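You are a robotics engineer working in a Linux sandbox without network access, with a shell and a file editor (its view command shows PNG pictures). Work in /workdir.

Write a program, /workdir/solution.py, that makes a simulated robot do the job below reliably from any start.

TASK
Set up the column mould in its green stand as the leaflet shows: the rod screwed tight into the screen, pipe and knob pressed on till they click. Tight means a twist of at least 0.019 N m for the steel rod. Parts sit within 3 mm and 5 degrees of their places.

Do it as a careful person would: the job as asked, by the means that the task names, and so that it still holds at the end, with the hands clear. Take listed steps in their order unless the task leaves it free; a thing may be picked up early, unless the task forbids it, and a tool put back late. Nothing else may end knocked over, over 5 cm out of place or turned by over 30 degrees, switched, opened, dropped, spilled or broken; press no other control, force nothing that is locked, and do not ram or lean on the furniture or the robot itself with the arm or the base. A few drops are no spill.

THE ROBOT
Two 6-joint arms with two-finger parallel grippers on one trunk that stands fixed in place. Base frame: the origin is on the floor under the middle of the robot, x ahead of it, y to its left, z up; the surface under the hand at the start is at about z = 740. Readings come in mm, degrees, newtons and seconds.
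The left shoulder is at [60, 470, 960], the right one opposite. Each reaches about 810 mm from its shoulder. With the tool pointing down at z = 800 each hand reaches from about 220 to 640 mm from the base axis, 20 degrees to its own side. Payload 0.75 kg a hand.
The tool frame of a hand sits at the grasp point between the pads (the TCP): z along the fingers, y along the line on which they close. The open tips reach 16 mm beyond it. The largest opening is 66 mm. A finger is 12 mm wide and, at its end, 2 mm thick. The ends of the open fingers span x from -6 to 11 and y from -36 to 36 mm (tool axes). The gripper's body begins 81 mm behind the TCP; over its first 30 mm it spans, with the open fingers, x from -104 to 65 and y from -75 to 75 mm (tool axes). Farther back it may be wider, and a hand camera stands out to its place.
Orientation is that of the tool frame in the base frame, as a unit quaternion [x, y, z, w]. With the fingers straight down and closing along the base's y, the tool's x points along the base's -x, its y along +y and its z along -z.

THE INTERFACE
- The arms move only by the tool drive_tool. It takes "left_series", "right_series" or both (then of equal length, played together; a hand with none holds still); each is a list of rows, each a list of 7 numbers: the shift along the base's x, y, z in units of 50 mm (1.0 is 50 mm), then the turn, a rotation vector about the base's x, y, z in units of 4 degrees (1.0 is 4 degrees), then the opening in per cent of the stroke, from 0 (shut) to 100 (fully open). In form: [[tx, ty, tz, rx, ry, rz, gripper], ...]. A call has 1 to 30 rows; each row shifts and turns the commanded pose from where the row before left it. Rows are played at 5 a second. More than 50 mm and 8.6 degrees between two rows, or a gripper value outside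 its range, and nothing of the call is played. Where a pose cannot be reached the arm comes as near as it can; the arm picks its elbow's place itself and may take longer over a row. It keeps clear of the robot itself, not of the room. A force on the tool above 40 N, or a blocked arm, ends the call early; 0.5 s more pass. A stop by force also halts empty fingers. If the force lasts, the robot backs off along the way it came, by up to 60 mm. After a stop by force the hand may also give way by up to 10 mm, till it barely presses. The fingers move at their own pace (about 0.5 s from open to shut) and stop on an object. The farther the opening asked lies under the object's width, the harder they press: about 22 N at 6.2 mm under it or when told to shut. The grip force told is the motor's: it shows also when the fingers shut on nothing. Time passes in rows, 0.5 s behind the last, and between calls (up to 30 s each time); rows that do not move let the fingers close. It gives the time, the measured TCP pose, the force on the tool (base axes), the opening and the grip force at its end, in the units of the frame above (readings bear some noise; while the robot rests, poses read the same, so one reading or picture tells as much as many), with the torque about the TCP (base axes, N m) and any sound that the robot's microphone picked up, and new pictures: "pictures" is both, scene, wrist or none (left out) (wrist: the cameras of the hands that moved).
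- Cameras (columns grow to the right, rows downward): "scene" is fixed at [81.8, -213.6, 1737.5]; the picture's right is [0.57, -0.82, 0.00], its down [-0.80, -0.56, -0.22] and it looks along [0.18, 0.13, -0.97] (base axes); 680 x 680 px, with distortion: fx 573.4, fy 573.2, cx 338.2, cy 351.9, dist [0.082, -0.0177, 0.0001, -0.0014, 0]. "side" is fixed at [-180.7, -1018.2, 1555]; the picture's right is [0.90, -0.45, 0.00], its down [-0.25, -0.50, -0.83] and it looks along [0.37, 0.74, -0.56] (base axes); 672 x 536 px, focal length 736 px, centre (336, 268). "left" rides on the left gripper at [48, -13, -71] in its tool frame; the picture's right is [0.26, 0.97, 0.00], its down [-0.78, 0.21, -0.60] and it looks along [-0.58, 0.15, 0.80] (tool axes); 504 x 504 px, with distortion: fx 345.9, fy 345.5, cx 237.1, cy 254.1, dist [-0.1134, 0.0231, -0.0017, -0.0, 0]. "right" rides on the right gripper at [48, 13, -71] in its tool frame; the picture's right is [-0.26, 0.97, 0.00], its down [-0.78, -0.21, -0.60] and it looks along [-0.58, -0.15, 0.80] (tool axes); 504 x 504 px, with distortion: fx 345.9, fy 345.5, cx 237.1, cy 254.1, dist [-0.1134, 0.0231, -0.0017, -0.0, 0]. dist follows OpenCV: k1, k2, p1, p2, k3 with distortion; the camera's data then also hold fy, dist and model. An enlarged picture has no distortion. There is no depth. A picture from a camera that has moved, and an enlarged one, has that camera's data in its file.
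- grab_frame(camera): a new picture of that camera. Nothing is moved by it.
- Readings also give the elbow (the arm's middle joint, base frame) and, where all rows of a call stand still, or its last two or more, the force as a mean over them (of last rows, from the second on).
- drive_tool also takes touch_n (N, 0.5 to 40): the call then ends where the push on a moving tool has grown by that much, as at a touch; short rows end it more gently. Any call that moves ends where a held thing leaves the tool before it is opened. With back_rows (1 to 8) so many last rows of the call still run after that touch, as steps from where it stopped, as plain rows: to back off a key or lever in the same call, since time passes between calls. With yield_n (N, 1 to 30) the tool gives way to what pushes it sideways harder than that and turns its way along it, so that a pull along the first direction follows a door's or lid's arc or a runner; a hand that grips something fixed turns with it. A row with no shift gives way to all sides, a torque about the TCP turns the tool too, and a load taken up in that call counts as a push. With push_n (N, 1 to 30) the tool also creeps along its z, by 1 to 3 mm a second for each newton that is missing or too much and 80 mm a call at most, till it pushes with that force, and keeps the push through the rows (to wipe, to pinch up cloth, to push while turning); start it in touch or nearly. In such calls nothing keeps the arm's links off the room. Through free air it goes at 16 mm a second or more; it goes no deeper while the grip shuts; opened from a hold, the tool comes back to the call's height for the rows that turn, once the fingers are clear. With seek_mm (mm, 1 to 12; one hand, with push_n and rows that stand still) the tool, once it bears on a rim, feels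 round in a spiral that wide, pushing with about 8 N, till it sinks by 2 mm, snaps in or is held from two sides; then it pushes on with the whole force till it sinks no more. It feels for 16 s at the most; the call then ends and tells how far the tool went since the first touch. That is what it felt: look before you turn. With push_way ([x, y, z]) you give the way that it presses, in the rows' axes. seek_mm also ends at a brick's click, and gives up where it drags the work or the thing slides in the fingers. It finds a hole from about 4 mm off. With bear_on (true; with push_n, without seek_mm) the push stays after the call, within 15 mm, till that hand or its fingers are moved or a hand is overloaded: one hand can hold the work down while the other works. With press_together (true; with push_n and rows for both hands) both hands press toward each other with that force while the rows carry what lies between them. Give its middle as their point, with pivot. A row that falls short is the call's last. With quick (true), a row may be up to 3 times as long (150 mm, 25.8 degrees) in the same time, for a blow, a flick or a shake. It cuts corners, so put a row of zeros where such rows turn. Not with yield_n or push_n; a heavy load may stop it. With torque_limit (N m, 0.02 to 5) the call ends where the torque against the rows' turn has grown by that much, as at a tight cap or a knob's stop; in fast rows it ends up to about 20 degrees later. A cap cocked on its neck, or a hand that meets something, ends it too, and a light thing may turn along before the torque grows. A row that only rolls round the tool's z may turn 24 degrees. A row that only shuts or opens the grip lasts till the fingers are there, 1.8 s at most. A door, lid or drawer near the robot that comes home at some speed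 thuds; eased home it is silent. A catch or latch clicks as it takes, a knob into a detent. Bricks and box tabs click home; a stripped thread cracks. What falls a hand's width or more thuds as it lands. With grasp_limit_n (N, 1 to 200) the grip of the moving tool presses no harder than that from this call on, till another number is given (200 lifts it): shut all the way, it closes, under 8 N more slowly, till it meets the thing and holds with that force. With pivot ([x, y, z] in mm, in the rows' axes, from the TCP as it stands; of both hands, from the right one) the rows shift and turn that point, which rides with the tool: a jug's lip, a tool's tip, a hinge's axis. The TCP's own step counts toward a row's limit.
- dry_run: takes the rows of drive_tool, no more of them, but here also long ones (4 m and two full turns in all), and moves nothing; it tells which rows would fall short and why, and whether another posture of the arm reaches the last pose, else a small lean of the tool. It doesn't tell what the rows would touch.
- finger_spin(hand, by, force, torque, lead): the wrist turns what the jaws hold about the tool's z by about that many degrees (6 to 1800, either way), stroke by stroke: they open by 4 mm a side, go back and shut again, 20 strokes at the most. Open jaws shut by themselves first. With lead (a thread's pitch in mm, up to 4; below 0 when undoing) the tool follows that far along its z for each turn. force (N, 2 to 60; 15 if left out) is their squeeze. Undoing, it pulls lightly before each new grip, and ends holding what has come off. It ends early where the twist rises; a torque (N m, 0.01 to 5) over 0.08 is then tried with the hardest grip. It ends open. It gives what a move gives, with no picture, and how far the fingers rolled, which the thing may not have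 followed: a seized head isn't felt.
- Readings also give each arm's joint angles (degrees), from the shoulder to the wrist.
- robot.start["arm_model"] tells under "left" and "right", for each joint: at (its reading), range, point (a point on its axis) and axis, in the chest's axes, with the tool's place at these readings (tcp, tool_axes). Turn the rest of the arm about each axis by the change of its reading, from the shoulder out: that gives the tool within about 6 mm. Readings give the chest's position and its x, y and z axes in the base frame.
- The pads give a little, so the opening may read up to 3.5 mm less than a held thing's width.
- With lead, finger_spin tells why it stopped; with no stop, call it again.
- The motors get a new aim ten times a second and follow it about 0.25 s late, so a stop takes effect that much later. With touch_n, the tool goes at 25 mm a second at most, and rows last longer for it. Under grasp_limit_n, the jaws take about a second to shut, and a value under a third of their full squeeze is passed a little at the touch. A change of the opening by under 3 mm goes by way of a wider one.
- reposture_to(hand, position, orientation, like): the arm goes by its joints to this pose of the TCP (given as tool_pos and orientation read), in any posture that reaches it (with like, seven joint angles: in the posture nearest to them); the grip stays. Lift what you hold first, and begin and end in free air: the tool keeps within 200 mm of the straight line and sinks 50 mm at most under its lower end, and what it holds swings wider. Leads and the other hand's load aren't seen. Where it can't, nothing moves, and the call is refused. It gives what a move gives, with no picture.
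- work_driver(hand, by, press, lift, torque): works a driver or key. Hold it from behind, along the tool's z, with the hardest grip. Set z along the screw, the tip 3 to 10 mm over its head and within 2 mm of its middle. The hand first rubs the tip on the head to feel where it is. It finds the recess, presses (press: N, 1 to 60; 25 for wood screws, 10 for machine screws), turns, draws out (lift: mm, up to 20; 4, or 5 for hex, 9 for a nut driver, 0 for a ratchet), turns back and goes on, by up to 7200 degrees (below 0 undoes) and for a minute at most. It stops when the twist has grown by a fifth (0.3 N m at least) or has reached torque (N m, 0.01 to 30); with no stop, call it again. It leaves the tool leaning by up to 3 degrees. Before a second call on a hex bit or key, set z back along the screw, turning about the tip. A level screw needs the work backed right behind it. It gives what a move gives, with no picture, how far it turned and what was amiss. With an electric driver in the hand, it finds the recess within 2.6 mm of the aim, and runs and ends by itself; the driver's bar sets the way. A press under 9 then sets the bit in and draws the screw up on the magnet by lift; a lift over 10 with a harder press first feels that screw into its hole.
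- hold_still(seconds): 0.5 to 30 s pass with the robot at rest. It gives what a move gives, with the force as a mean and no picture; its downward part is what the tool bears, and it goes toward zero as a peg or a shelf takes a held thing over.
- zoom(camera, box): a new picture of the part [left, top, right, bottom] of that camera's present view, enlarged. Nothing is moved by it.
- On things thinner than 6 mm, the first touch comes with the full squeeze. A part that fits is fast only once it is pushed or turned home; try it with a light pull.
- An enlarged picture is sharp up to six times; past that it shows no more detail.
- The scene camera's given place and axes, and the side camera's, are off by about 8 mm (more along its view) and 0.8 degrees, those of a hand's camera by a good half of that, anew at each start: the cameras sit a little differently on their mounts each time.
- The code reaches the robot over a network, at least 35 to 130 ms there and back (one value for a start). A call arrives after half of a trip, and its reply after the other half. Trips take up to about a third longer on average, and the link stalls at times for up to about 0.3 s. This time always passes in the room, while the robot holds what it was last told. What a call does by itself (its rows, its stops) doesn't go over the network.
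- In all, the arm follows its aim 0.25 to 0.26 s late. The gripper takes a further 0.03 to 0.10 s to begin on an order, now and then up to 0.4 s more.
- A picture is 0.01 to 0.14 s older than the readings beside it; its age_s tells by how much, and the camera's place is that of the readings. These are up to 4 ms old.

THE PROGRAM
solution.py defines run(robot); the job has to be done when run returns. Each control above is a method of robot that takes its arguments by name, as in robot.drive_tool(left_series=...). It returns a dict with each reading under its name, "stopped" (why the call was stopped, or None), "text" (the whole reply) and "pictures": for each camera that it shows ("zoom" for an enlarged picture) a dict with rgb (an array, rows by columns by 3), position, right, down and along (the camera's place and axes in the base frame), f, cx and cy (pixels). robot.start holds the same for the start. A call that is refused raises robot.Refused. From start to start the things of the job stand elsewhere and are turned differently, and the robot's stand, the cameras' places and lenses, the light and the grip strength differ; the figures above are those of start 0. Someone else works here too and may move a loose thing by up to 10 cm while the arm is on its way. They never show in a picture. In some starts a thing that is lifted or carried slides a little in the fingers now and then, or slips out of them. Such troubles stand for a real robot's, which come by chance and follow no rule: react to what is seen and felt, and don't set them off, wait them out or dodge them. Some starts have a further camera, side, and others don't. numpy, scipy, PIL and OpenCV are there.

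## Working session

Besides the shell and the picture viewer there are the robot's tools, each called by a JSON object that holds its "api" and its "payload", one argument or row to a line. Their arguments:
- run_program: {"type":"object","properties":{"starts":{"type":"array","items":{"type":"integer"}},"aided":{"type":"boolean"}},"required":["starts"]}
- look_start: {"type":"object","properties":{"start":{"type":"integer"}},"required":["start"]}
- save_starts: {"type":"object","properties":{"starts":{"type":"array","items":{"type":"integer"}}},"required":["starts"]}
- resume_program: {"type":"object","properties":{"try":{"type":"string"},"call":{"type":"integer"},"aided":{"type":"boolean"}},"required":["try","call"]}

Start 0 reads:
time: 0.0
left_tool_pos: [287.7, 40.0, 1045.1]
left_orientation: [0.0, 1.0, 0.006, -0.003]
left_ft_force: [-0.9, 0.6, -1.0]
left_torque: [-0.02, 0.0, -0.01]
left_width: 65.8
left_grasp_force: 0.0
left_joint angles: [62.1, 27.8, 0.0, 53.1, 0.0, 99.8, 62.0]
left_elbow: [147.4, 300.1, 1197.5]
right_tool_pos: [445.2, -394.0, 1003.9]
right_orientation: [-0.002, 1.0, -0.002, -0.004]
right_ft_force: [-0.9, 0.5, -0.1]
right_torque: [0.0, 0.02, -0.03]
right_width: 65.9
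right_grasp_force: 0.0
right_joint angles: [11.2, 7.5, 0.0, 91.3, -0.1, 81.8, 11.1]
right_elbow: [155.3, -451.3, 1251.3]
chest position: [0.1, 0.0, 960.1]
chest axes: [[1.0, 0.0, 0.0], [0.0, 1.0, 0.0], [0.0, 0.0, 1.0]]
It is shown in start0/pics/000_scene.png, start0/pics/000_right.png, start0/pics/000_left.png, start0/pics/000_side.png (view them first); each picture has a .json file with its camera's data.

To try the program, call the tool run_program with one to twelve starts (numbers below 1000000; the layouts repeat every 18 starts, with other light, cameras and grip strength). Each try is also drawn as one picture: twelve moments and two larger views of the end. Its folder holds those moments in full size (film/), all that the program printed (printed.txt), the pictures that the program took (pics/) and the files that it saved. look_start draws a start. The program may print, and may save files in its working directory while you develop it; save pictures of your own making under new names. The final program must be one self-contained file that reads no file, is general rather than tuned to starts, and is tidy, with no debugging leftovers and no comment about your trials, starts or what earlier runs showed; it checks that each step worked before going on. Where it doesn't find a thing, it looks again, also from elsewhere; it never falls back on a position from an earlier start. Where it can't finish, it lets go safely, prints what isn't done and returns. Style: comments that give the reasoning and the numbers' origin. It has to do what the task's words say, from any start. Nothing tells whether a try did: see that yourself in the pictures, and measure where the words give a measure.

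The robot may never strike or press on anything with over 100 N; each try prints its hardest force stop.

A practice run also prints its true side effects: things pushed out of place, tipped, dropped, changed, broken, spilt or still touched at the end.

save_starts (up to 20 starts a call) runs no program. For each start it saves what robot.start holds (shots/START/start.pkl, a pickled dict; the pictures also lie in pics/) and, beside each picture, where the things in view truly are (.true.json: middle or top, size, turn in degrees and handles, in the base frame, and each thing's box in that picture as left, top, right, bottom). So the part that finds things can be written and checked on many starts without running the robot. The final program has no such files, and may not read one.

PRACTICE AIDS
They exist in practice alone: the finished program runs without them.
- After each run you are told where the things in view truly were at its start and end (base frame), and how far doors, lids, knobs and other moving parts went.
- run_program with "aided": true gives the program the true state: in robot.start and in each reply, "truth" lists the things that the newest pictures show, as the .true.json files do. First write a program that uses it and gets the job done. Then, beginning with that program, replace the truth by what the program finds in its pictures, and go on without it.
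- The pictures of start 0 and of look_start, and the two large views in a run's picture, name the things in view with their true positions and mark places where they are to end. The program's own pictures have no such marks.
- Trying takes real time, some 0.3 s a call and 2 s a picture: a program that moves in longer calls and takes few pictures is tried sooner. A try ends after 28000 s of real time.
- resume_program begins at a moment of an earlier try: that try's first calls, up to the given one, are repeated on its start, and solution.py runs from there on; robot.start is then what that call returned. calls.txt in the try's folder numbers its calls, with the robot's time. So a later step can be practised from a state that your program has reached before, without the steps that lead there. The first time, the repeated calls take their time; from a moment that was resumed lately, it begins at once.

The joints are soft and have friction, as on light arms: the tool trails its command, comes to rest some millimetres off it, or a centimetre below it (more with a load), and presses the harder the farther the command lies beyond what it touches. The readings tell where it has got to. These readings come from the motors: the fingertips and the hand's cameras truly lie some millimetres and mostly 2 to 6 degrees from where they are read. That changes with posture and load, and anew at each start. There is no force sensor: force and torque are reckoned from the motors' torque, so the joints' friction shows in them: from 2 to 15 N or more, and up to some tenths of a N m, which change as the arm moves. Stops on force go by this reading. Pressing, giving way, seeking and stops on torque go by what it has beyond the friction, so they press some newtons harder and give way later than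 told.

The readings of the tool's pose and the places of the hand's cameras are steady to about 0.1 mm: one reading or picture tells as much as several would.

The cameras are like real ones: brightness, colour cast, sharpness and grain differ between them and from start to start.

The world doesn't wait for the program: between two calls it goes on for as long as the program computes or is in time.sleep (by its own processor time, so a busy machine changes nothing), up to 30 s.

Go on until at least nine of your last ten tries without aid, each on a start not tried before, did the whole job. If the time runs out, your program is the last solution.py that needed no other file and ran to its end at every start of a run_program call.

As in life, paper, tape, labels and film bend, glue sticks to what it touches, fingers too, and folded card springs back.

```bash
cd /workdir; ls -laR . | head -50; cat start0/pics/*.json; nproc; python3 -c "import cv2, numpy, scipy; print(cv2.__version__, numpy.__version__, scipy.__version__)"
```

```text
.:
total 16
drwxr-xr-x  4 agent agent 4096 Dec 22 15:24 .
drwxr-xr-x 22 root  root  4096 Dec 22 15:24 ..
drwxr-xr-x  2 agent agent 4096 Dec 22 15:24 pics
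drwxr-xr-x  3 agent agent 4096 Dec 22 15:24 start0

./pics:
total 8
drwxr-xr-x 2 agent agent 4096 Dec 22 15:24 .
drwxr-xr-x 4 agent agent 4096 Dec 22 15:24 ..

./start0:
total 12
drwxr-xr-x 3 agent agent 4096 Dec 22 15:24 .
drwxr-xr-x 4 agent agent 4096 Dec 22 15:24 ..
drwxr-xr-x 2 agent agent 4096 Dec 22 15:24 pics

./start0/pics:
total 1548
drwxr-xr-x 2 agent agent   4096 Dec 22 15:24 .
drwxr-xr-x 3 agent agent   4096 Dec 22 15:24 ..
-rw-r--r-- 1 agent agent    271 Jan  1  1970 000_left.json
-rw-r--r-- 1 agent agent 290421 Jan  1  1970 000_left.png
-rw-r--r-- 1 agent agent    276 Jan  1  1970 000_right.json
-rw-r--r-- 1 agent agent 267138 Jan  1  1970 000_right.png
-rw-r--r-- 1 agent agent    272 Jan  1  1970 000_scene.json
-rw-r--r-- 1 agent agent 560203 Jan  1  1970 000_scene.png
-rw-r--r-- 1 agent agent    199 Jan  1  1970 000_side.json
-rw-r--r-- 1 agent agent 435945 Jan  1  1970 000_side.png
{"position": [240.2, 25.9, 1115.8], "right": [-0.2555, 0.9667, 0.013], "down": [0.7785, 0.1978, 0.5957], "along": [0.5732, 0.1623, -0.8031], "f": 345.9, "cx": 237.1, "cy": 254.1, "fy": 345.5, "dist": [-0.1134, 0.0231, -0.0017, -0.0, 0], "model": "radial", "age_s": 0.088}{"position": [397.5, -380.5, 1075.6], "right": [0.2534, 0.9674, -0.0059], "down": [0.7817, -0.2012, 0.5902], "along": [0.5698, -0.1542, -0.8072], "f": 345.9, "cx": 237.1, "cy": 254.1, "fy": 345.5, "dist": [-0.1134, 0.0231, -0.0017, -0.0, 0], "model": "radial", "age_s": 0.098}{"position": [81.8, -213.6, 1737.5], "right": [0.5726, -0.8199, 0.0], "down": [-0.7989, -0.558, -0.2245], "along": [0.184, 0.1285, -0.9745], "f": 573.4, "cx": 338.2, "cy": 351.9, "fy": 573.2, "dist": [0.082, -0.0177, 0.0001, -0.0014, 0], "model": "radial", "age_s": 0.099}{"position": [-180.7, -1018.2, 1555.0], "right": [0.8953, -0.4456, 0.0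], "down": [-0.2507, -0.5038, -0.8267], "along": [0.3683, 0.7401, -0.5627], "f": 736.3, "cx": 336.0, "cy": 268.0, "age_s": 0.102}2
4.12.0 2.3.5 1.16.1
```

View /workdir/start0/pics/000_scene.png

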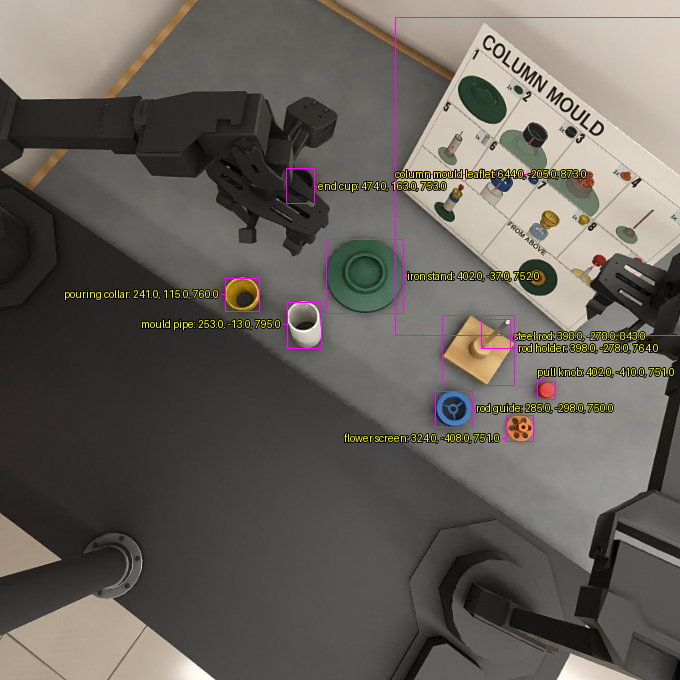

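View /workdir/start0/pics/000_right.png

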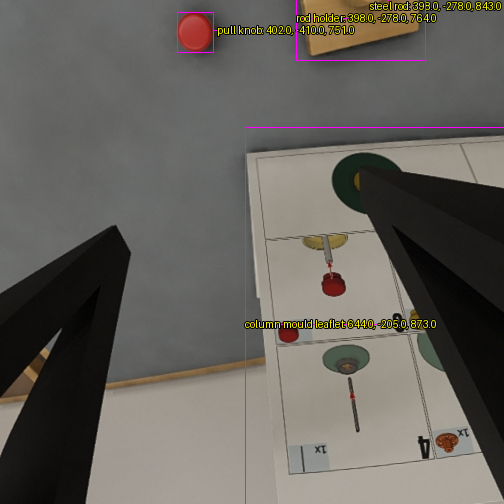

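View /workdir/start0/pics/000_left.png

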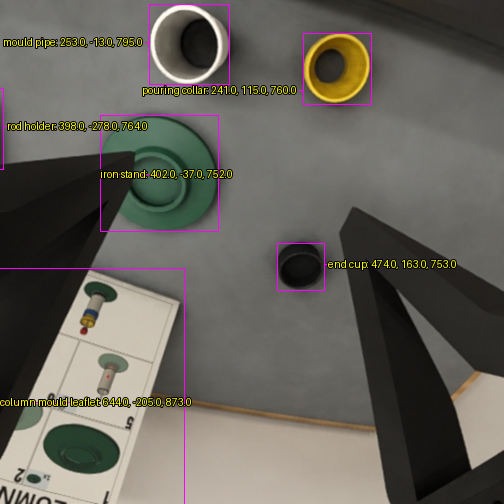

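View /workdir/start0/pics/000_side.png

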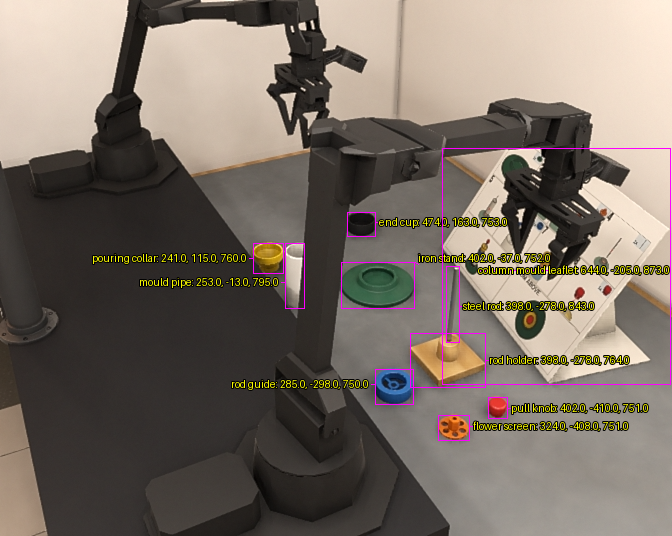

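{"api": "save_starts", "payload": {
  "starts": [0,1,2,3,4,5,6,7,8,9,10,11,12,13,14,15,16,17]
}}

```text
shots/0: start.pkl, pics/000_scene.true.json, pics/000_right.true.json, pics/000_left.true.json, pics/000_side.true.json
shots/1: start.pkl, pics/000_scene.true.json, pics/000_right.true.json, pics/000_left.true.json, pics/000_side.true.json
shots/2: start.pkl, pics/000_scene.true.json, pics/000_right.true.json, pics/000_left.true.json, pics/000_side.true.json
shots/3: start.pkl, pics/000_scene.true.json, pics/000_right.true.json, pics/000_left.true.json, pics/000_side.true.json
shots/4: start.pkl, pics/000_scene.true.json, pics/000_right.true.json, pics/000_left.true.json, pics/000_side.true.json
shots/5: start.pkl, pics/000_scene.true.json, pics/000_right.true.json, pics/000_left.true.json, pics/000_side.true.json
shots/6: start.pkl, pics/000_scene.true.json, pics/000_right.true.json, pics/000_left.true.json, pics/000_side.true.json
shots/7: start.pkl, pics/000_scene.true.json, pics/000_right.true.json, pics/000_left.true.json, pics/000_side.true.json
shots/8: start.pkl, pics/000_scene.true.json, pics/000_right.true.json, pics/000_left.true.json, pics/000_side.true.json
shots/9: start.pkl, pics/000_scene.true.json, pics/000_right.true.json, pics/000_left.true.json, pics/000_side.true.json
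shots/10: start.pkl, pics/000_scene.true.json, pics/000_right.true.json, pics/000_left.true.json, pics/000_side.true.json
shots/11: start.pkl, pics/000_scene.true.json, pics/000_right.true.json, pics/000_left.true.json, pics/000_side.true.json
shots/12: start.pkl, pics/000_scene.true.json, pics/000_right.true.json, pics/000_left.true.json, pics/000_side.true.json
shots/13: start.pkl, pics/000_scene.true.json, pics/000_right.true.json, pics/000_left.true.json, pics/000_side.true.json
shots/14: start.pkl, pics/000_scene.true.json, pics/000_right.true.json, pics/000_left.true.json, pics/000_side.true.json
shots/15: start.pkl, pics/000_scene.true.json, pics/000_right.true.json, pics/000_left.true.json, pics/000_side.true.json
shots/16: start.pkl, pics/000_scene.true.json, pics/000_right.true.json, pics/000_left.true.json, pics/000_side.true.json
shots/17: start.pkl, pics/000_scene.true.json, pics/000_right.true.json, pics/000_left.true.json, pics/000_side.true.json
```

```bash
cd /workdir; cat > solution.py <<'EOF'
import numpy as np, pickle
def run(robot):
    s = robot.start
    for k,v in s.items():
        if k!='pictures': print(k, ':', v)
    for k,v in s['pictures'].items():
        print(k, {a:b for a,b in v.items() if a!='rgb'})
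    r = robot.drive_tool(right_series=[[-0.5,-0.5,0,0,0,0,100]]*6, left_series=[[0,0.8,0,0,0,0,100]]*6)
    print(r)
    for box in ([400,20,680,300],[430,60,560,190],[520,130,650,260],[420,150,550,280],[500,200,630,330],[560,180,680,300],[320,230,410,320],[430,370,560,460],[430,300,530,400],[215,265,335,365],[270,150,330,210]):
        r = robot.zoom(camera='scene', box=box)
        print({a:b for a,b in r['pictures']['zoom'].items() if a!='rgb'}, r['pictures']['zoom']['rgb'].shape)
    print(r.keys(), r['text'])
    for box in ([330,250,430,320],[400,255,500,390],[365,360,520,450],[245,230,320,320],[335,200,390,245]):
        r = robot.zoom(camera='side', box=box)
EOF
```

```text
(no output)
```

{"api": "run_program", "payload": {
  "starts": [0],
  "aided": true
}}

```text
start 0: the program ran to its end; ended at 3 s after 17 calls; force stops 0; side effects: none; picture: runs/002_start0/film.png
truly, at the start (base frame, mm): iron stand middle [402.0, -37.0, 752.0], turned 5.0 degrees; end cup middle [474.0, 163.0, 753.0], turned 149.0 degrees; flower screen middle [324.0, -408.0, 751.0], turned -115.0 degrees; rod guide middle [285.0, -298.0, 750.0], turned -140.0 degrees; pouring collar middle [241.0, 115.0, 760.0], turned -49.0 degrees; steel rod middle [398.0, -278.0, 843.0], turned -90.0 degrees; mould pipe middle [253.0, -13.0, 795.0], turned -131.0 degrees; pull knob middle [402.0, -410.0, 751.0], turned -21.0 degrees; rod holder middle [398.0, -278.0, 764.0], turned -90.0 degrees; column mould leaflet middle [644.0, -205.0, 873.0], turned -100.0 degrees
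truly, at the end (base frame, mm): iron stand middle [402.0, -37.0, 752.0], turned 5.0 degrees; end cup middle [474.0, 163.0, 753.0], turned 149.0 degrees; flower screen middle [324.0, -408.0, 751.0], turned -115.0 degrees; rod guide middle [285.0, -298.0, 750.0], turned -140.0 degrees; pouring collar middle [241.0, 115.0, 760.0], turned -49.0 degrees; steel rod middle [398.0, -278.0, 843.0], turned -90.0 degrees; mould pipe middle [253.0, -13.0, 795.0], turned -131.0 degrees; pull knob middle [402.0, -410.0, 751.0], turned -21.0 degrees; rod holder middle [398.0, -278.0, 764.0], turned -90.0 degrees
y([ 0.184 ,  0.1285, -0.9745]), 'f': 3040.3, 'cx': -478.3, 'cy': 1521.0, 'age_s': 0.103} (680, 680, 3)
{'position': array([  81.8, -213.6, 1737.5]), 'right': array([ 0.5726, -0.8199,  0.    ]), 'down': array([-0.7989, -0.558 , -0.2245]), 'along': array([ 0.184 ,  0.1285, -0.9745]), 'f': 3042.2, 'cx': -944.3, 'cy': 1157.2, 'age_s': 0.106} (680, 680, 3)
{'position': array([  81.8, -213.6, 1737.5]), 'right': array([ 0.5726, -0.8199,  0.    ]), 'down': array([-0.7989, -0.558 , -0.2245]), 'along': array([ 0.184 ,  0.1285, -0.9745]), 'f': 3030.7, 'cx': -428.4, 'cy': 1055.9, 'age_s': 0.109} (680, 680, 3)
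{'position': array([  81.8, -213.6, 1737.5]), 'right': array([ 0.5726, -0.8199,  0.    ]), 'down': array([-0.7989, -0.558 , -0.2245]), 'along': array([ 0.184 ,  0.1285, -0.9745]), 'f': 3026.8, 'cx': -840.1, 'cy': 793.4, 'age_s': 0.112} (680, 680, 3)
{'position': array([  81.8, -213.6, 1737.5]), 'right': array([ 0.5726, -0.8199,  0.    ]), 'down': array([-0.7989, -0.558 , -0.2245]), 'along': array([ 0.184 ,  0.1285, -0.9745]), 'f': 3292.2, 'cx': -1245.3, 'cy': 971.0, 'age_s': 0.105} (680, 680, 3)
{'position': array([  81.8, -213.6, 1737.5]), 'right': array([ 0.5726, -0.8199,  0.    ]), 'down': array([-0.7989, -0.558 , -0.2245]), 'along': array([ 0.184 ,  0.1285, -0.9745]), 'f': 4338.1, 'cx': 137.3, 'cy': 920.1, 'age_s': 0.098} (680, 680, 3)
{'position': array([  81.8, -213.6, 1737.5]), 'right': array([ 0.5726, -0.8199,  0.    ]), 'down': array([-0.7989, -0.558 , -0.2245]), 'along': array([ 0.184 ,  0.1285, -0.9745]), 'f': 3042.2, 'cx': -485.2, 'cy': 6.8, 'age_s': 0.101} (680, 680, 3)
{'position': array([  81.8, -213.6, 1737.5]), 'right': array([ 0.5726, -0.8199,  0.    ]), 'down': array([-0.7989, -0.558 , -0.2245]), 'along': array([ 0.184 ,  0.1285, -0.9745]), 'f': 3904.6, 'cx': -620.2, 'cy': 352.9, 'age_s': 0.104} (680, 680, 3)
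{'position': array([  81.8, -213.6, 1737.5]), 'right': array([ 0.5726, -0.8199,  0.    ]), 'down': array([-0.7989, -0.558 , -0.2245]), 'along': array([ 0.184 ,  0.1285, -0.9745]), 'f': 3263.1, 'cx': 697.9, 'cy': 549.5, 'age_s': 0.084} (680, 680, 3)
{'position': array([  81.8, -213.6, 1737.5]), 'right': array([ 0.5726, -0.8199,  0.    ]), 'down': array([-0.7989, -0.558 , -0.2245]), 'along': array([ 0.184 ,  0.1285, -0.9745]), 'f': 6530.7, 'cx': 771.4, 'cy': 2282.4, 'age_s': 0.11} (680, 680, 3)
dict_keys(['stopped', 'text', '11.39 times; it has an f, cx and cy of its own', 'truth', 'pictures']) 11.39 times; it has an f, cx and cy of its own
```

```bash
cd /workdir; ls -R runs | head -80; head -c 9000 runs/002_start0/printed.txt; cat shots/0/pics/000_scene.true.json
```

```text
runs:
002_start0

runs/002_start0:
calls.txt
film
film.png
pics
printed.txt
solution.py

runs/002_start0/film:
00_0s.png
01_0s.png
02_0s.png
03_0s.png
04_0s.png
05_0s.png
06_3s.png
07_3s.png
08_3s.png
09_3s.png
10_3s.png
11_3s.png

runs/002_start0/pics:
000_left.json
000_left.png
000_right.json
000_right.png
000_scene.json
000_scene.png
000_side.json
000_side.png
002_zoom.json
002_zoom.png
003_zoom.json
003_zoom.png
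004_zoom.json
004_zoom.png
005_zoom.json
005_zoom.png
006_zoom.json
006_zoom.png
007_zoom.json
007_zoom.png
008_zoom.json
008_zoom.png
009_zoom.json
009_zoom.png
010_zoom.json
010_zoom.png
011_zoom.json
011_zoom.png
012_zoom.json
012_zoom.png
013_zoom.json
013_zoom.png
014_zoom.json
014_zoom.png
015_zoom.json
015_zoom.png
016_zoom.json
016_zoom.png
017_zoom.json
017_zoom.png
stopped : None
text : time: 0.0
left_tool_pos: [287.7, 40.0, 1045.1]
left_orientation: [0.0, 1.0, 0.006, -0.003]
left_ft_force: [-0.9, 0.6, -1.0]
left_torque: [-0.02, 0.0, -0.01]
left_width: 65.8
left_grasp_force: 0.0
left_joint angles: [62.1, 27.8, 0.0, 53.1, 0.0, 99.8, 62.0]
left_elbow: [147.4, 300.1, 1197.5]
right_tool_pos: [445.2, -394.0, 1003.9]
right_orientation: [-0.002, 1.0, -0.002, -0.004]
right_ft_force: [-0.9, 0.5, -0.1]
right_torque: [0.0, 0.02, -0.03]
right_width: 65.9
right_grasp_force: 0.0
right_joint angles: [11.2, 7.5, 0.0, 91.3, -0.1, 81.8, 11.1]
right_elbow: [155.3, -451.3, 1251.3]
chest position: [0.1, 0.0, 960.1]
chest axes: [[1.0, 0.0, 0.0], [0.0, 1.0, 0.0], [0.0, 0.0, 1.0]]
time : 0.0
left_tool_pos : [287.7, 40.0, 1045.1]
left_orientation : [0.0, 1.0, 0.006, -0.003]
left_ft_force : [-0.9, 0.6, -1.0]
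left_torque : [-0.02, 0.0, -0.01]
left_width : 65.8
left_grasp_force : 0.0
left_joint angles : [62.1, 27.8, 0.0, 53.1, 0.0, 99.8, 62.0]
left_elbow : [147.4, 300.1, 1197.5]
right_tool_pos : [445.2, -394.0, 1003.9]
right_orientation : [-0.002, 1.0, -0.002, -0.004]
right_ft_force : [-0.9, 0.5, -0.1]
right_torque : [0.0, 0.02, -0.03]
right_width : 65.9
right_grasp_force : 0.0
right_joint angles : [11.2, 7.5, 0.0, 91.3, -0.1, 81.8, 11.1]
right_elbow : [155.3, -451.3, 1251.3]
chest position : [0.1, 0.0, 960.1]
chest axes : [[1.0, 0.0, 0.0], [0.0, 1.0, 0.0], [0.0, 0.0, 1.0]]
truth : [{'name': 'iron stand', 'centre': [402.0, -37.0, 752.0], 'size': [140.0, 140.0, 24.0], 'yaw': 5.0, 'tilt': 0, 'foot_top_z': [740.0, 764.0]}, {'name': 'end cup', 'centre': [474.0, 163.0, 753.0], 'size': [59.0, 59.0, 26.0], 'yaw': 149.0, 'tilt': 0, 'foot_top_z': [740.0, 766.0]}, {'name': 'flower screen', 'centre': [324.0, -408.0, 751.0], 'size': [44.0, 44.0, 22.0], 'yaw': -115.0, 'tilt': 0, 'foot_top_z': [740.0, 762.0]}, {'name': 'rod guide', 'centre': [285.0, -298.0, 750.0], 'size': [59.0, 59.0, 21.0], 'yaw': -140.0, 'tilt': 0, 'foot_top_z': [740.0, 761.0]}, {'name': 'pouring collar', 'centre': [241.0, 115.0, 760.0], 'size': [59.0, 59.0, 40.0], 'yaw': -49.0, 'tilt': 0, 'foot_top_z': [740.0, 780.0]}, {'name': 'steel rod', 'centre': [398.0, -278.0, 843.0], 'size': [8.0, 8.0, 175.0], 'yaw': -90.0, 'tilt': 0, 'foot_top_z': [756.0, 931.0]}, {'name': 'mould pipe', 'centre': [253.0, -13.0, 795.0], 'size': [52.0, 52.0, 110.0], 'yaw': -131.0, 'tilt': 0, 'foot_top_z': [740.0, 850.0]}, {'name': 'pull knob', 'centre': [402.0, -410.0, 751.0], 'size': [28.0, 28.0, 22.0], 'yaw': -21.0, 'tilt': 0, 'foot_top_z': [740.0, 762.0]}, {'name': 'rod holder', 'centre': [398.0, -278.0, 764.0], 'size': [90.0, 90.0, 48.0], 'yaw':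 -90.0, 'tilt': 0, 'foot_top_z': [740.0, 788.0]}, {'name': 'column mould leaflet', 'centre': [644.0, -205.0, 873.0], 'size': [420.0, 193.0, 265.0], 'yaw': -100.0, 'tilt': 0, 'foot_top_z': [740.0, 1005.0]}]
arm_model : {'left': {'at': [62.12, 27.83, 0.0, 53.11, -0.03, 99.8, 62.03], 'range': [[-175.0, 175.0], [-104.0, 70.0], [0.0, 0.0], [2.0, 178.0], [-175.0, 175.0], [-105.0, 126.0], [-175.0, 175.0]], 'point': [[60.0, 470.0, -48.0], [60.0, 470.0, 0.0], [60.0, 470.0, 0.0], [150.1, 299.7, 237.5], [242.5, 125.1, 269.0], [288.7, 37.8, 284.7], [288.1, 39.0, 180.0]], 'axis': [[0.0, 0.0, -1.0], [0.8839, 0.4676, 0.0], [0.0, 0.0, 0.0], [0.8839, 0.4676, 0.0], [-0.4618, 0.8729, -0.1574], [0.8839, 0.4677, 0.0005], [0.0056, -0.0117, 0.9999]], 'slides': [False, False, False, False, False, False, False], 'tcp': [287.6, 40.1, 85.0], 'tool_axes': [[-1.0, 0.0006, 0.0049], [0.0007, 0.9999, 0.0117], [-0.0048, 0.0117, -0.9999]]}, 'right': {'at': [11.24, 7.53, 0.0, 91.29, -0.12, 81.81, 11.06], 'range': [[-175.0, 175.0], [-104.0, 70.0], [0.0, 0.0], [2.0, 178.0], [-175.0, 175.0], [-105.0, 126.0], [-175.0, 175.0]], 'point': [[60.0, -470.0, -48.1], [60.0, -470.0, 0.0], [60.0, -470.0, 0.0], [156.5, -450.8, 289.6], [350.3, -412.3, 258.9], [447.2, -393.0, 243.6], [446.2, -393.5, 138.9]], 'axis': [[0.0, 0.0, 1.0], [-0.195, 0.9808, 0.0], [0.0, 0.0, 0.0], [-0.195, 0.9808, 0.0], [0.9692, 0.1927, -0.1533], [-0.1953, 0.9807, -0.0021], [-0.0103, -0.0042, -0.9999]], 'slides': [False, False, False, False, False, False, False], 'tcp': [445.3, -393.9, 43.9], 'tool_axes': [[-1.0, -0.0028, 0.0095], [-0.0028, 1.0, -0.0042], [-0.0095, -0.0042, -0.9999]]}}
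scene {'position': array([  81.8, -213.6, 1737.5]), 'right': array([ 0.5726, -0.8199,  0.    ]), 'down': array([-0.7989, -0.558 , -0.2245]), 'along': array([ 0.184 ,  0.1285, -0.9745]), 'f': 573.4, 'cx': 338.2, 'cy': 351.9, 'fy': 573.2, 'dist': array([ 0.082 , -0.0177,  0.0001, -0.0014,  0.    ]), 'model': 'radial', 'age_s': 0.099}
right {'position': array([ 397.5, -380.5, 1075.6]), 'right': array([ 0.2534,  0.9674, -0.0059]), 'down': array([ 0.7817, -0.2012,  0.5902]), 'along': array([ 0.5698, -0.1542, -0.8072]), 'f': 345.9, 'cx': 237.1, 'cy': 254.1, 'fy': 345.5, 'dist': array([-0.1134,  0.0231, -0.0017, -0.    ,  0.    ]), 'model': 'radial', 'age_s': 0.098}
left {'position': array([ 240.2,   25.9, 1115.8]), 'right': array([-0.2555,  0.9667,  0.013 ]), 'down': array([0.7785, 0.1978, 0.5957]), 'along': array([ 0.5732,  0.1623, -0.8031]), 'f': 345.9, 'cx': 237.1, 'cy': 254.1, 'fy': 345.5, 'dist': array([-0.1134,  0.0231, -0.0017, -0.    ,  0.    ]), 'model': 'radial', 'age_s': 0.088}
side {'position': array([ -180.7, -1018.2,  1555. ]), 'right': array([ 0.8953, -0.4456,  0.    ]), 'down': array([-0.2507, -0.5038, -0.8267]), 'along': array([ 0.3683,  0.7401, -0.5627]), 'f': 736.3, 'cx': 336.0, 'cy': 268.0, 'age_s': 0.102}
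{'stopped': None, 'text': "time: 1.8\nleft_tool_pos: [288.5, 278.3, 1047.5]\nleft_orientation: [0.0, 1.0, 0.005, -0.006]\nleft_ft_force: [8.0, -8.2, 4.7]\nleft_torque: [0.13, 0.09, 0.0]\nleft_width: 65.8\nleft_grasp_force: 0.1\nleft_joint angles: [40.0, -10.8, 0.0, 104.3, 0.0, 87.5, 39.9]\nleft_elbow: [62.6, 466.7, 1268.3]\nright_tool_pos: [298.6, -542.6, 1005.6]\nright_orientation: [-0.002, 1.0, 0.0, -0.004]\nright_ft_force: [10.0, -1.5, 1.5]\nright_torque: [-0.19, -0.31, -0.04]\nright_width: 65.9\nright_grasp_force: 0.1\nright_joint angles: [-16.8, -19.4, 0.0, 120.4, -0.1, 79.5, -17.1]\nright_elbow: [21.7, -454.9, 1263.8]\nleft joints allow a turn about the tool's z of: [210.0, -130.0]\nright joints allow a turn about the tool's z of: [190.0, -150.0]\nchest position: [0.1, 0.0, 960.1]\nchest axes: [[1.0, 0.0, 0.0], [0.0, 1.0, 0.0], [0.0, 0.0, 1.0]]", 'time': 1.8, 'left_tool_pos': [288.5, 278.3, 1047.5], 'left_orientation': [0.0, 1.0, 0.005, -0.006], 'left_ft_force': [8.0, -8.2, 4.7], 'left_torque': [0.13, 0.09, 0.0], 'left_width': 65.8, 'left_grasp_force': 0.1, 'left_joint angles': [40.0, -10.8, 0.0, 104.3, 0.0, 87.5, 39.9], 'left_elbow': [62.6, 466.7, 1268.3], 'right_tool_pos': [298.6, -542.6, 1005.6], 'right_orientation': [-0.002, 1.0, 0.0, -0.004], 'right_ft_force': [10.0, -1.5, 1.5], 'right_torque': [-0.19, -0.31, -0.04], 'right_width': 65.9, 'right_grasp_force': 0.1, 'right_joint angles': [-16.8, -19.4, 0.0, 120.4, -0.1, 79.5, -17.1], 'right_elbow': [21.7, -454.9, 1263.8], "left joints allow a turn about the tool's z of": [210.0, -130.0], "right joints allow a turn about the tool's z of": [190.0, -150.0], 'chest position': [0.1, 0.0, 960.1], 'chest axes': [[1.0, 0.0, 0.0], [0.0, 1.0, 0.0], [0.0, 0.0, 1.0]], 'truth': [{'name': 'iron stand', 'centre': [402.0, -37.0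, 752.0], 'size': [140.0, 140.0, 24.0], 'yaw': 5.0, 'tilt': 0, 'foot_top_z': [740.0, 764.0]}, {'name': 'end cup', 'centre': [474.0, 163.0, 753.0], 'size': [59.0, 59.0, 26.0], 'yaw': 149.0, 'tilt': 0, 'foot_top_z': [740.0, 766.0]}, {'name': 'flower screen', 'centre': [324.0, -408.0, 751.0], 'size': [44.0, 44.0, 22.0], 'yaw': -115.0, 'tilt': 0, 'foot_top_z': [740.0, 762.0]}, {'name': 'rod guide', 'centre': [285.0, -298.0, 750.0], 'size': [59.0, 59.0, 21.0], 'yaw': -140.0, 'tilt': 0, 'foot_top_z': [740.0, 761.0]}, {'name': 'pouring collar', 'centre': [241.0, 115.0, 760.0], 'size': [59.0, 59.0, 40.0], 'yaw': -49.0, 'tilt': 0, 'foot_top_z': [740.0, 780.0]}, {'name': 'steel rod', 'centre': [398.0, -278.0, 843.0], 'size': [8.0, 8.0, 175.0], 'yaw': -90.0, 'tilt': 0, 'foot_top_z': [756.0, 931.0]}, {'name': 'mould pipe', 'centre': [253.0, -13.0, 795.0], 'size': [52.0, 52.0, 110.0], 'yaw': -131.0, 'tilt': 0, 'foot_top_z': [740.0, 850.0]}, {'name': 'pull knob', 'centre': [402.0, -410.0, 751.0], 'size': [28.0, 28.0, 22.0], 'yaw': -21.0, 'tilt': 0, 'foot_top_z': [740.0, 762.0]}, {'name': 'rod holder', 'centre': [398.0, -278.0, 764.0], 'size': [90.0, 90.0, 48.0], 'yaw': -90.0, 'tilt': 0, 'foot_top_z': [740.0, 788.0]}], 'pictures': {}}
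{'position': array([  81.8, -213.6, 1737.5]), 'right': array([ 0.5726, -0.8199,  0.    ]), 'down': array([-0.7989, -0.558 , -0.2245]), 'along': array([ 0.184 ,  0.1285, -0.9745]), 'f': 1426.3, 'cx': -150.7, 'cy': 806.0, 'age_s': 0.11} (680, 680, 3)
{'position': array([  81.8, -213.6, 1737.5]), 'right': array([ 0.5726, -0.8199,  0.    ]), 'down': array([-0.7989, -0.558 , -0.2245]), 'along': array([ 0.184 ,  0.1285, -0.9745]), 'f': 3040.3, 'cx{"time_s": 0.0, "things": [{"name": "iron stand", "centre": [402.0, -37.0, 752.0], "size": [140.0, 140.0, 24.0], "yaw": 5.0, "tilt": 0, "foot_top_z": [740.0, 764.0], "box": [326, 239, 403, 313]}, {"name": "end cup", "centre": [474.0, 163.0, 753.0], "size": [59.0, 59.0, 26.0], "yaw": 149.0, "tilt": 0, "foot_top_z": [740.0, 766.0], "box": [286, 168, 314, 203]}, {"name": "flower screen", "centre": [324.0, -408.0, 751.0], "size": [44.0, 44.0, 22.0], "yaw": -115.0, "tilt": 0, "foot_top_z": [740.0, 762.0], "box": [506, 415, 533, 441]}, {"name": "rod guide", "centre": [285.0, -298.0, 750.0], "size": [59.0, 59.0, 21.0], "yaw": -140.0, "tilt": 0, "foot_top_z": [740.0, 761.0], "box": [435, 391, 472, 427]}, {"name": "pouring collar", "centre": [241.0, 115.0, 760.0], "size": [59.0, 59.0, 40.0], "yaw": -49.0, "tilt": 0, "foot_top_z": [740.0, 780.0], "box": [225, 278, 259, 311]}, {"name": "steel rod", "centre": [398.0, -278.0, 843.0], "size": [8.0, 8.0, 175.0], "yaw": -90.0, "tilt": 0, "foot_top_z": [756.0, 931.0], "box": [481, 319, 510, 348]}, {"name": "mould pipe", "centre": [253.0, -13.0, 795.0], "size": [52.0, 52.0, 110.0], "yaw": -131.0, "tilt": 0, "foot_top_z": [740.0, 850.0], "box": [287, 302, 321, 348]}, {"name": "pull knob", "centre": [402.0, -410.0, 751.0], "size": [28.0, 28.0, 22.0], "yaw": -21.0, "tilt": 0, "foot_top_z": [740.0, 762.0],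 "box": [537, 381, 555, 399]}, {"name": "rod holder", "centre": [398.0, -278.0, 764.0], "size": [90.0, 90.0, 48.0], "yaw": -90.0, "tilt": 0, "foot_top_z": [740.0, 788.0], "box": [442, 315, 514, 385]}, {"name": "column mould leaflet", "centre": [644.0, -205.0, 873.0], "size": [420.0, 193.0, 265.0], "yaw": -100.0, "tilt": 0, "foot_top_z": [740.0, 1005.0], "box": [395, 17, 697, 335]}]}
```

View /workdir/runs/002_start0/film.png

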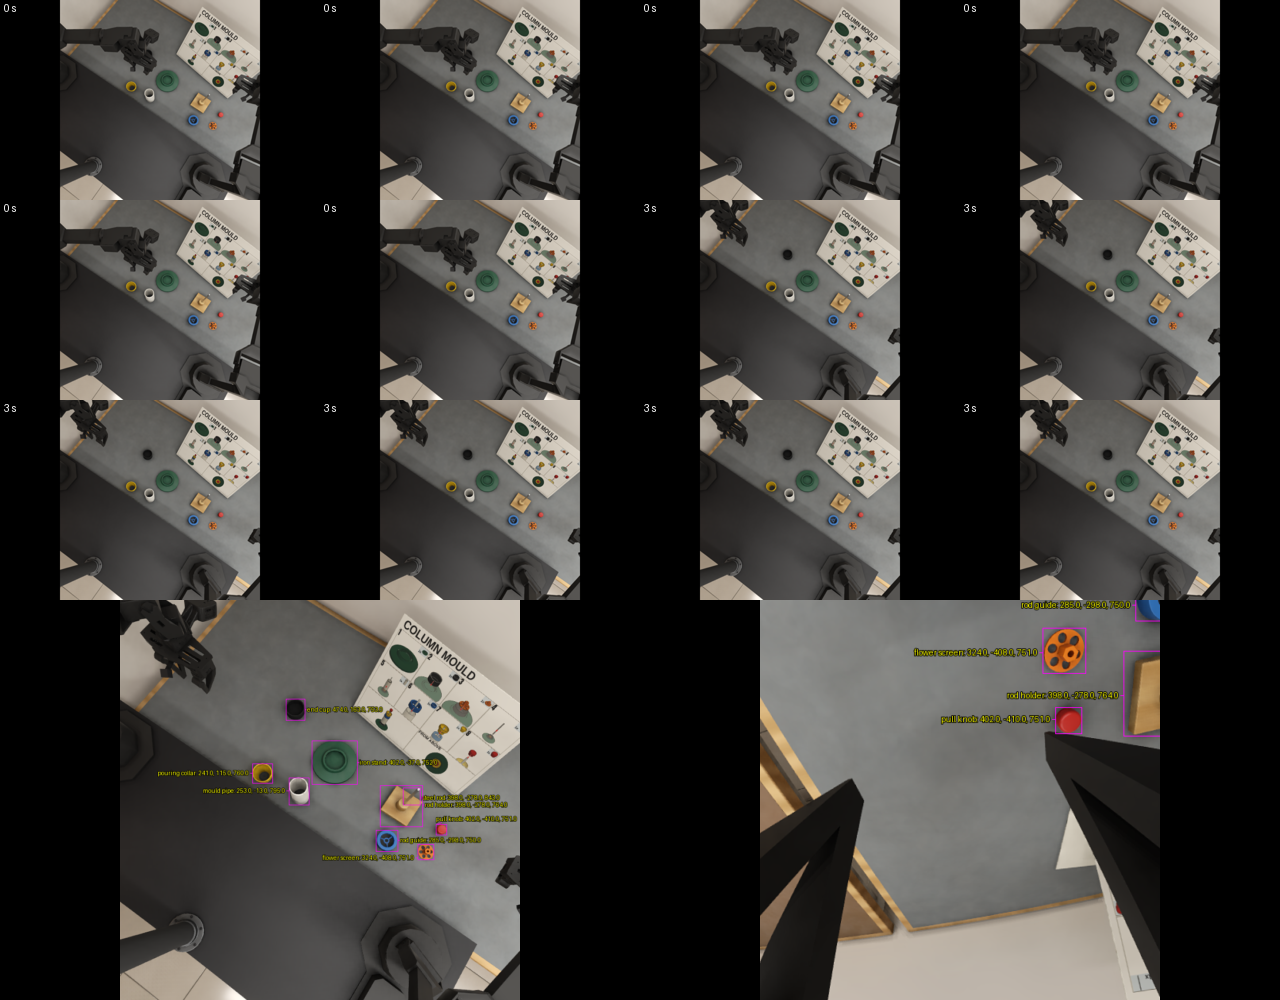

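```bash
cd /workdir; mkdir -p tools tmp; cat > tools/mont.py <<'EOF'
import sys, cv2, numpy as np
def mont(files, out, cols=3, size=500):
    ims=[]
    for f in files:
        im=cv2.imread(f) if isinstance(f,str) else f
        s=size/max(im.shape[:2])
        im=cv2.resize(im,None,fx=s,fy=s,interpolation=cv2.INTER_AREA if s<1 else cv2.INTER_CUBIC)
        c=np.zeros((size,size,3),np.uint8); c[:im.shape[0],:im.shape[1]]=im[:size,:size]
        if isinstance(f,str):
            p=f.split('/'); lab=(p[-3] if len(p)>2 else '')+'/'+p[-1]
            cv2.putText(c,lab[:-4],(3,14),cv2.FONT_HERSHEY_SIMPLEX,0.45,(0,255,255),1)
        ims.append(c)
    while len(ims)%cols: ims.append(np.zeros((size,size,3),np.uint8))
    cv2.imwrite(out,np.vstack([np.hstack(ims[i:i+cols]) for i in range(0,len(ims),cols)]))
if __name__=='__main__':
    mont(sys.argv[4:],sys.argv[1],int(sys.argv[2]),int(sys.argv[3]))
EOF
P=runs/002_start0/pics
python3 tools/mont.py tmp/a.png 2 680 $P/003_zoom.png $P/004_zoom.png $P/005_zoom.png $P/006_zoom.png
python3 tools/mont.py tmp/b.png 3 500 $P/008_zoom.png $P/009_zoom.png $P/010_zoom.png $P/011_zoom.png $P/012_zoom.png $P/013_zoom.png $P/014_zoom.png $P/015_zoom.png $P/016_zoom.png
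```

```text
(no output)
```

View /workdir/tmp/a.png

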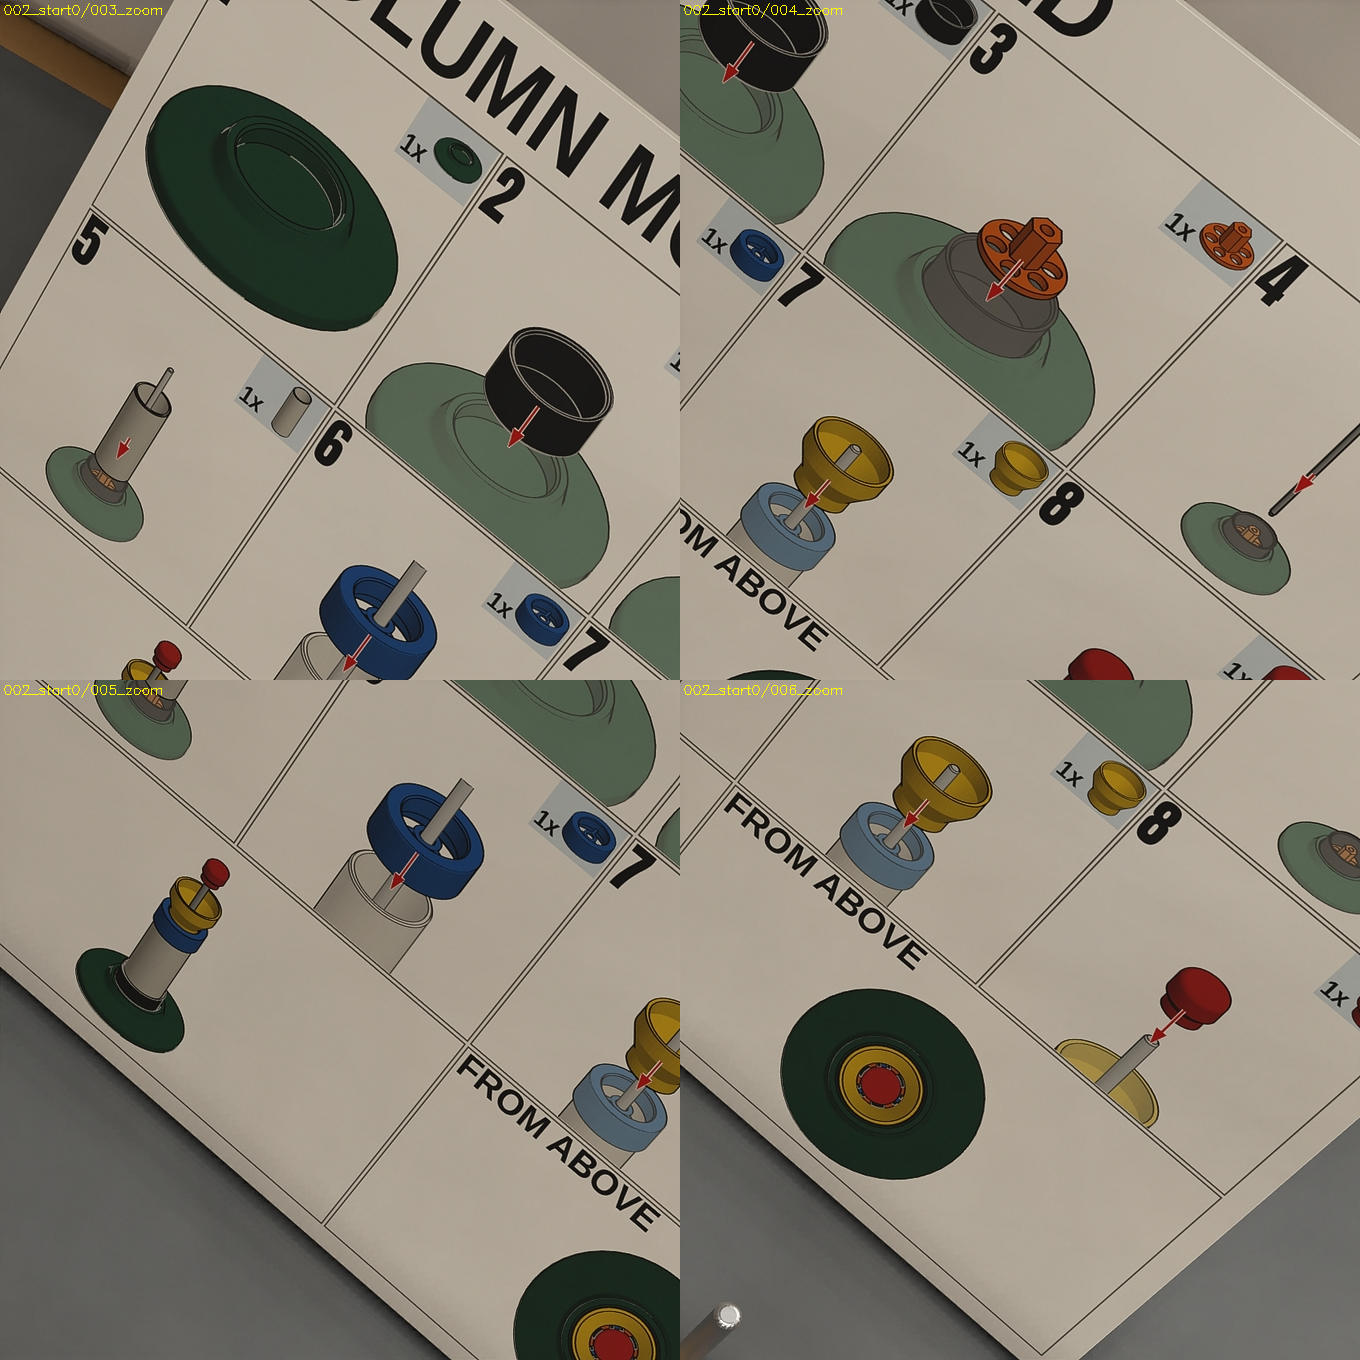

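View /workdir/tmp/b.png

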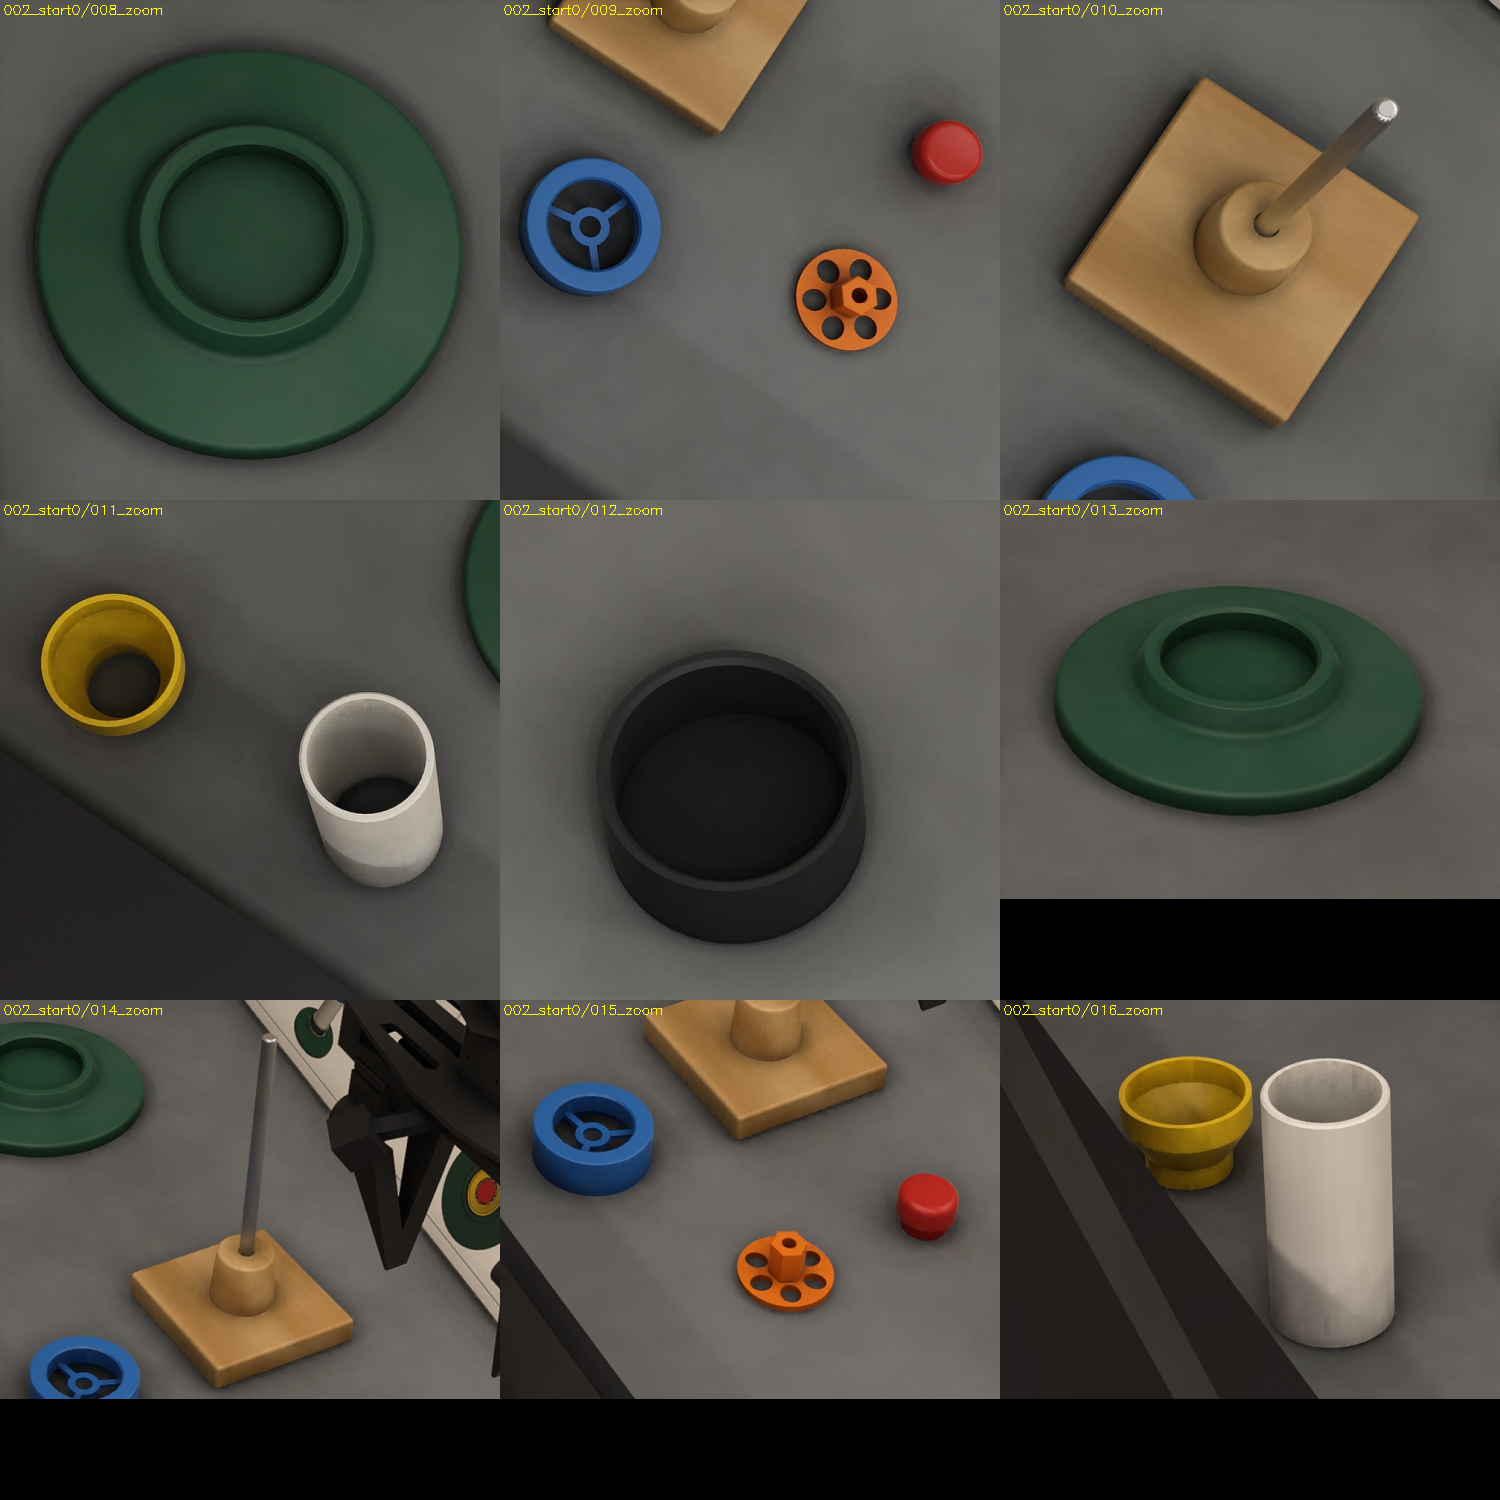

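```bash
cd /workdir; python3 - <<'EOF'
import json,glob,pickle,numpy as np
for s in range(18):
    th={}
    for f in glob.glob(f'shots/{s}/pics/*.true.json'):
        for t in json.load(open(f))['things']: th[t['name']]=t
    st=pickle.load(open(f'shots/{s}/start.pkl','rb'))
    print(s,' '.join(f"{k.split()[-1][:5]}({t['centre'][0]:.0f},{t['centre'][1]:.0f})" for k,t in sorted(th.items())), 'leafyaw',th['column mould leaflet']['yaw'])
    print('     ',' '.join(f"{t['size'][0]:.0f}x{t['size'][2]:.0f}@{t['foot_top_z'][0]:.0f}" for k,t in sorted(th.items())), st['left_tool_pos'],st['right_tool_pos'],st['chest position'],st['pictures']['scene']['position'],st['pictures']['scene']['f'])
EOF
python3 tools/mont.py tmp/a.png 5 340 $(for s in $(seq 0 17); do echo shots/$s/pics/000_scene.png; done)
```

```text
0 leafl(644,-205) cup(474,163) scree(324,-408) stand(402,-37) pipe(253,-13) colla(241,115) knob(402,-410) guide(285,-298) holde(398,-278) rod(398,-278) leafyaw -100.0
      420x265@740 59x26@740 44x22@740 140x24@740 52x110@740 59x40@740 28x22@740 59x21@740 90x48@740 8x175@756 [287.7, 40.0, 1045.1] [445.2, -394.0, 1003.9] [0.1, 0.0, 960.1] [  81.8 -213.6 1737.5] 573.4Traceback (most recent call last):
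  File "<stdin>", line 7, in <module>
KeyError: 'column mould leaflet'
```

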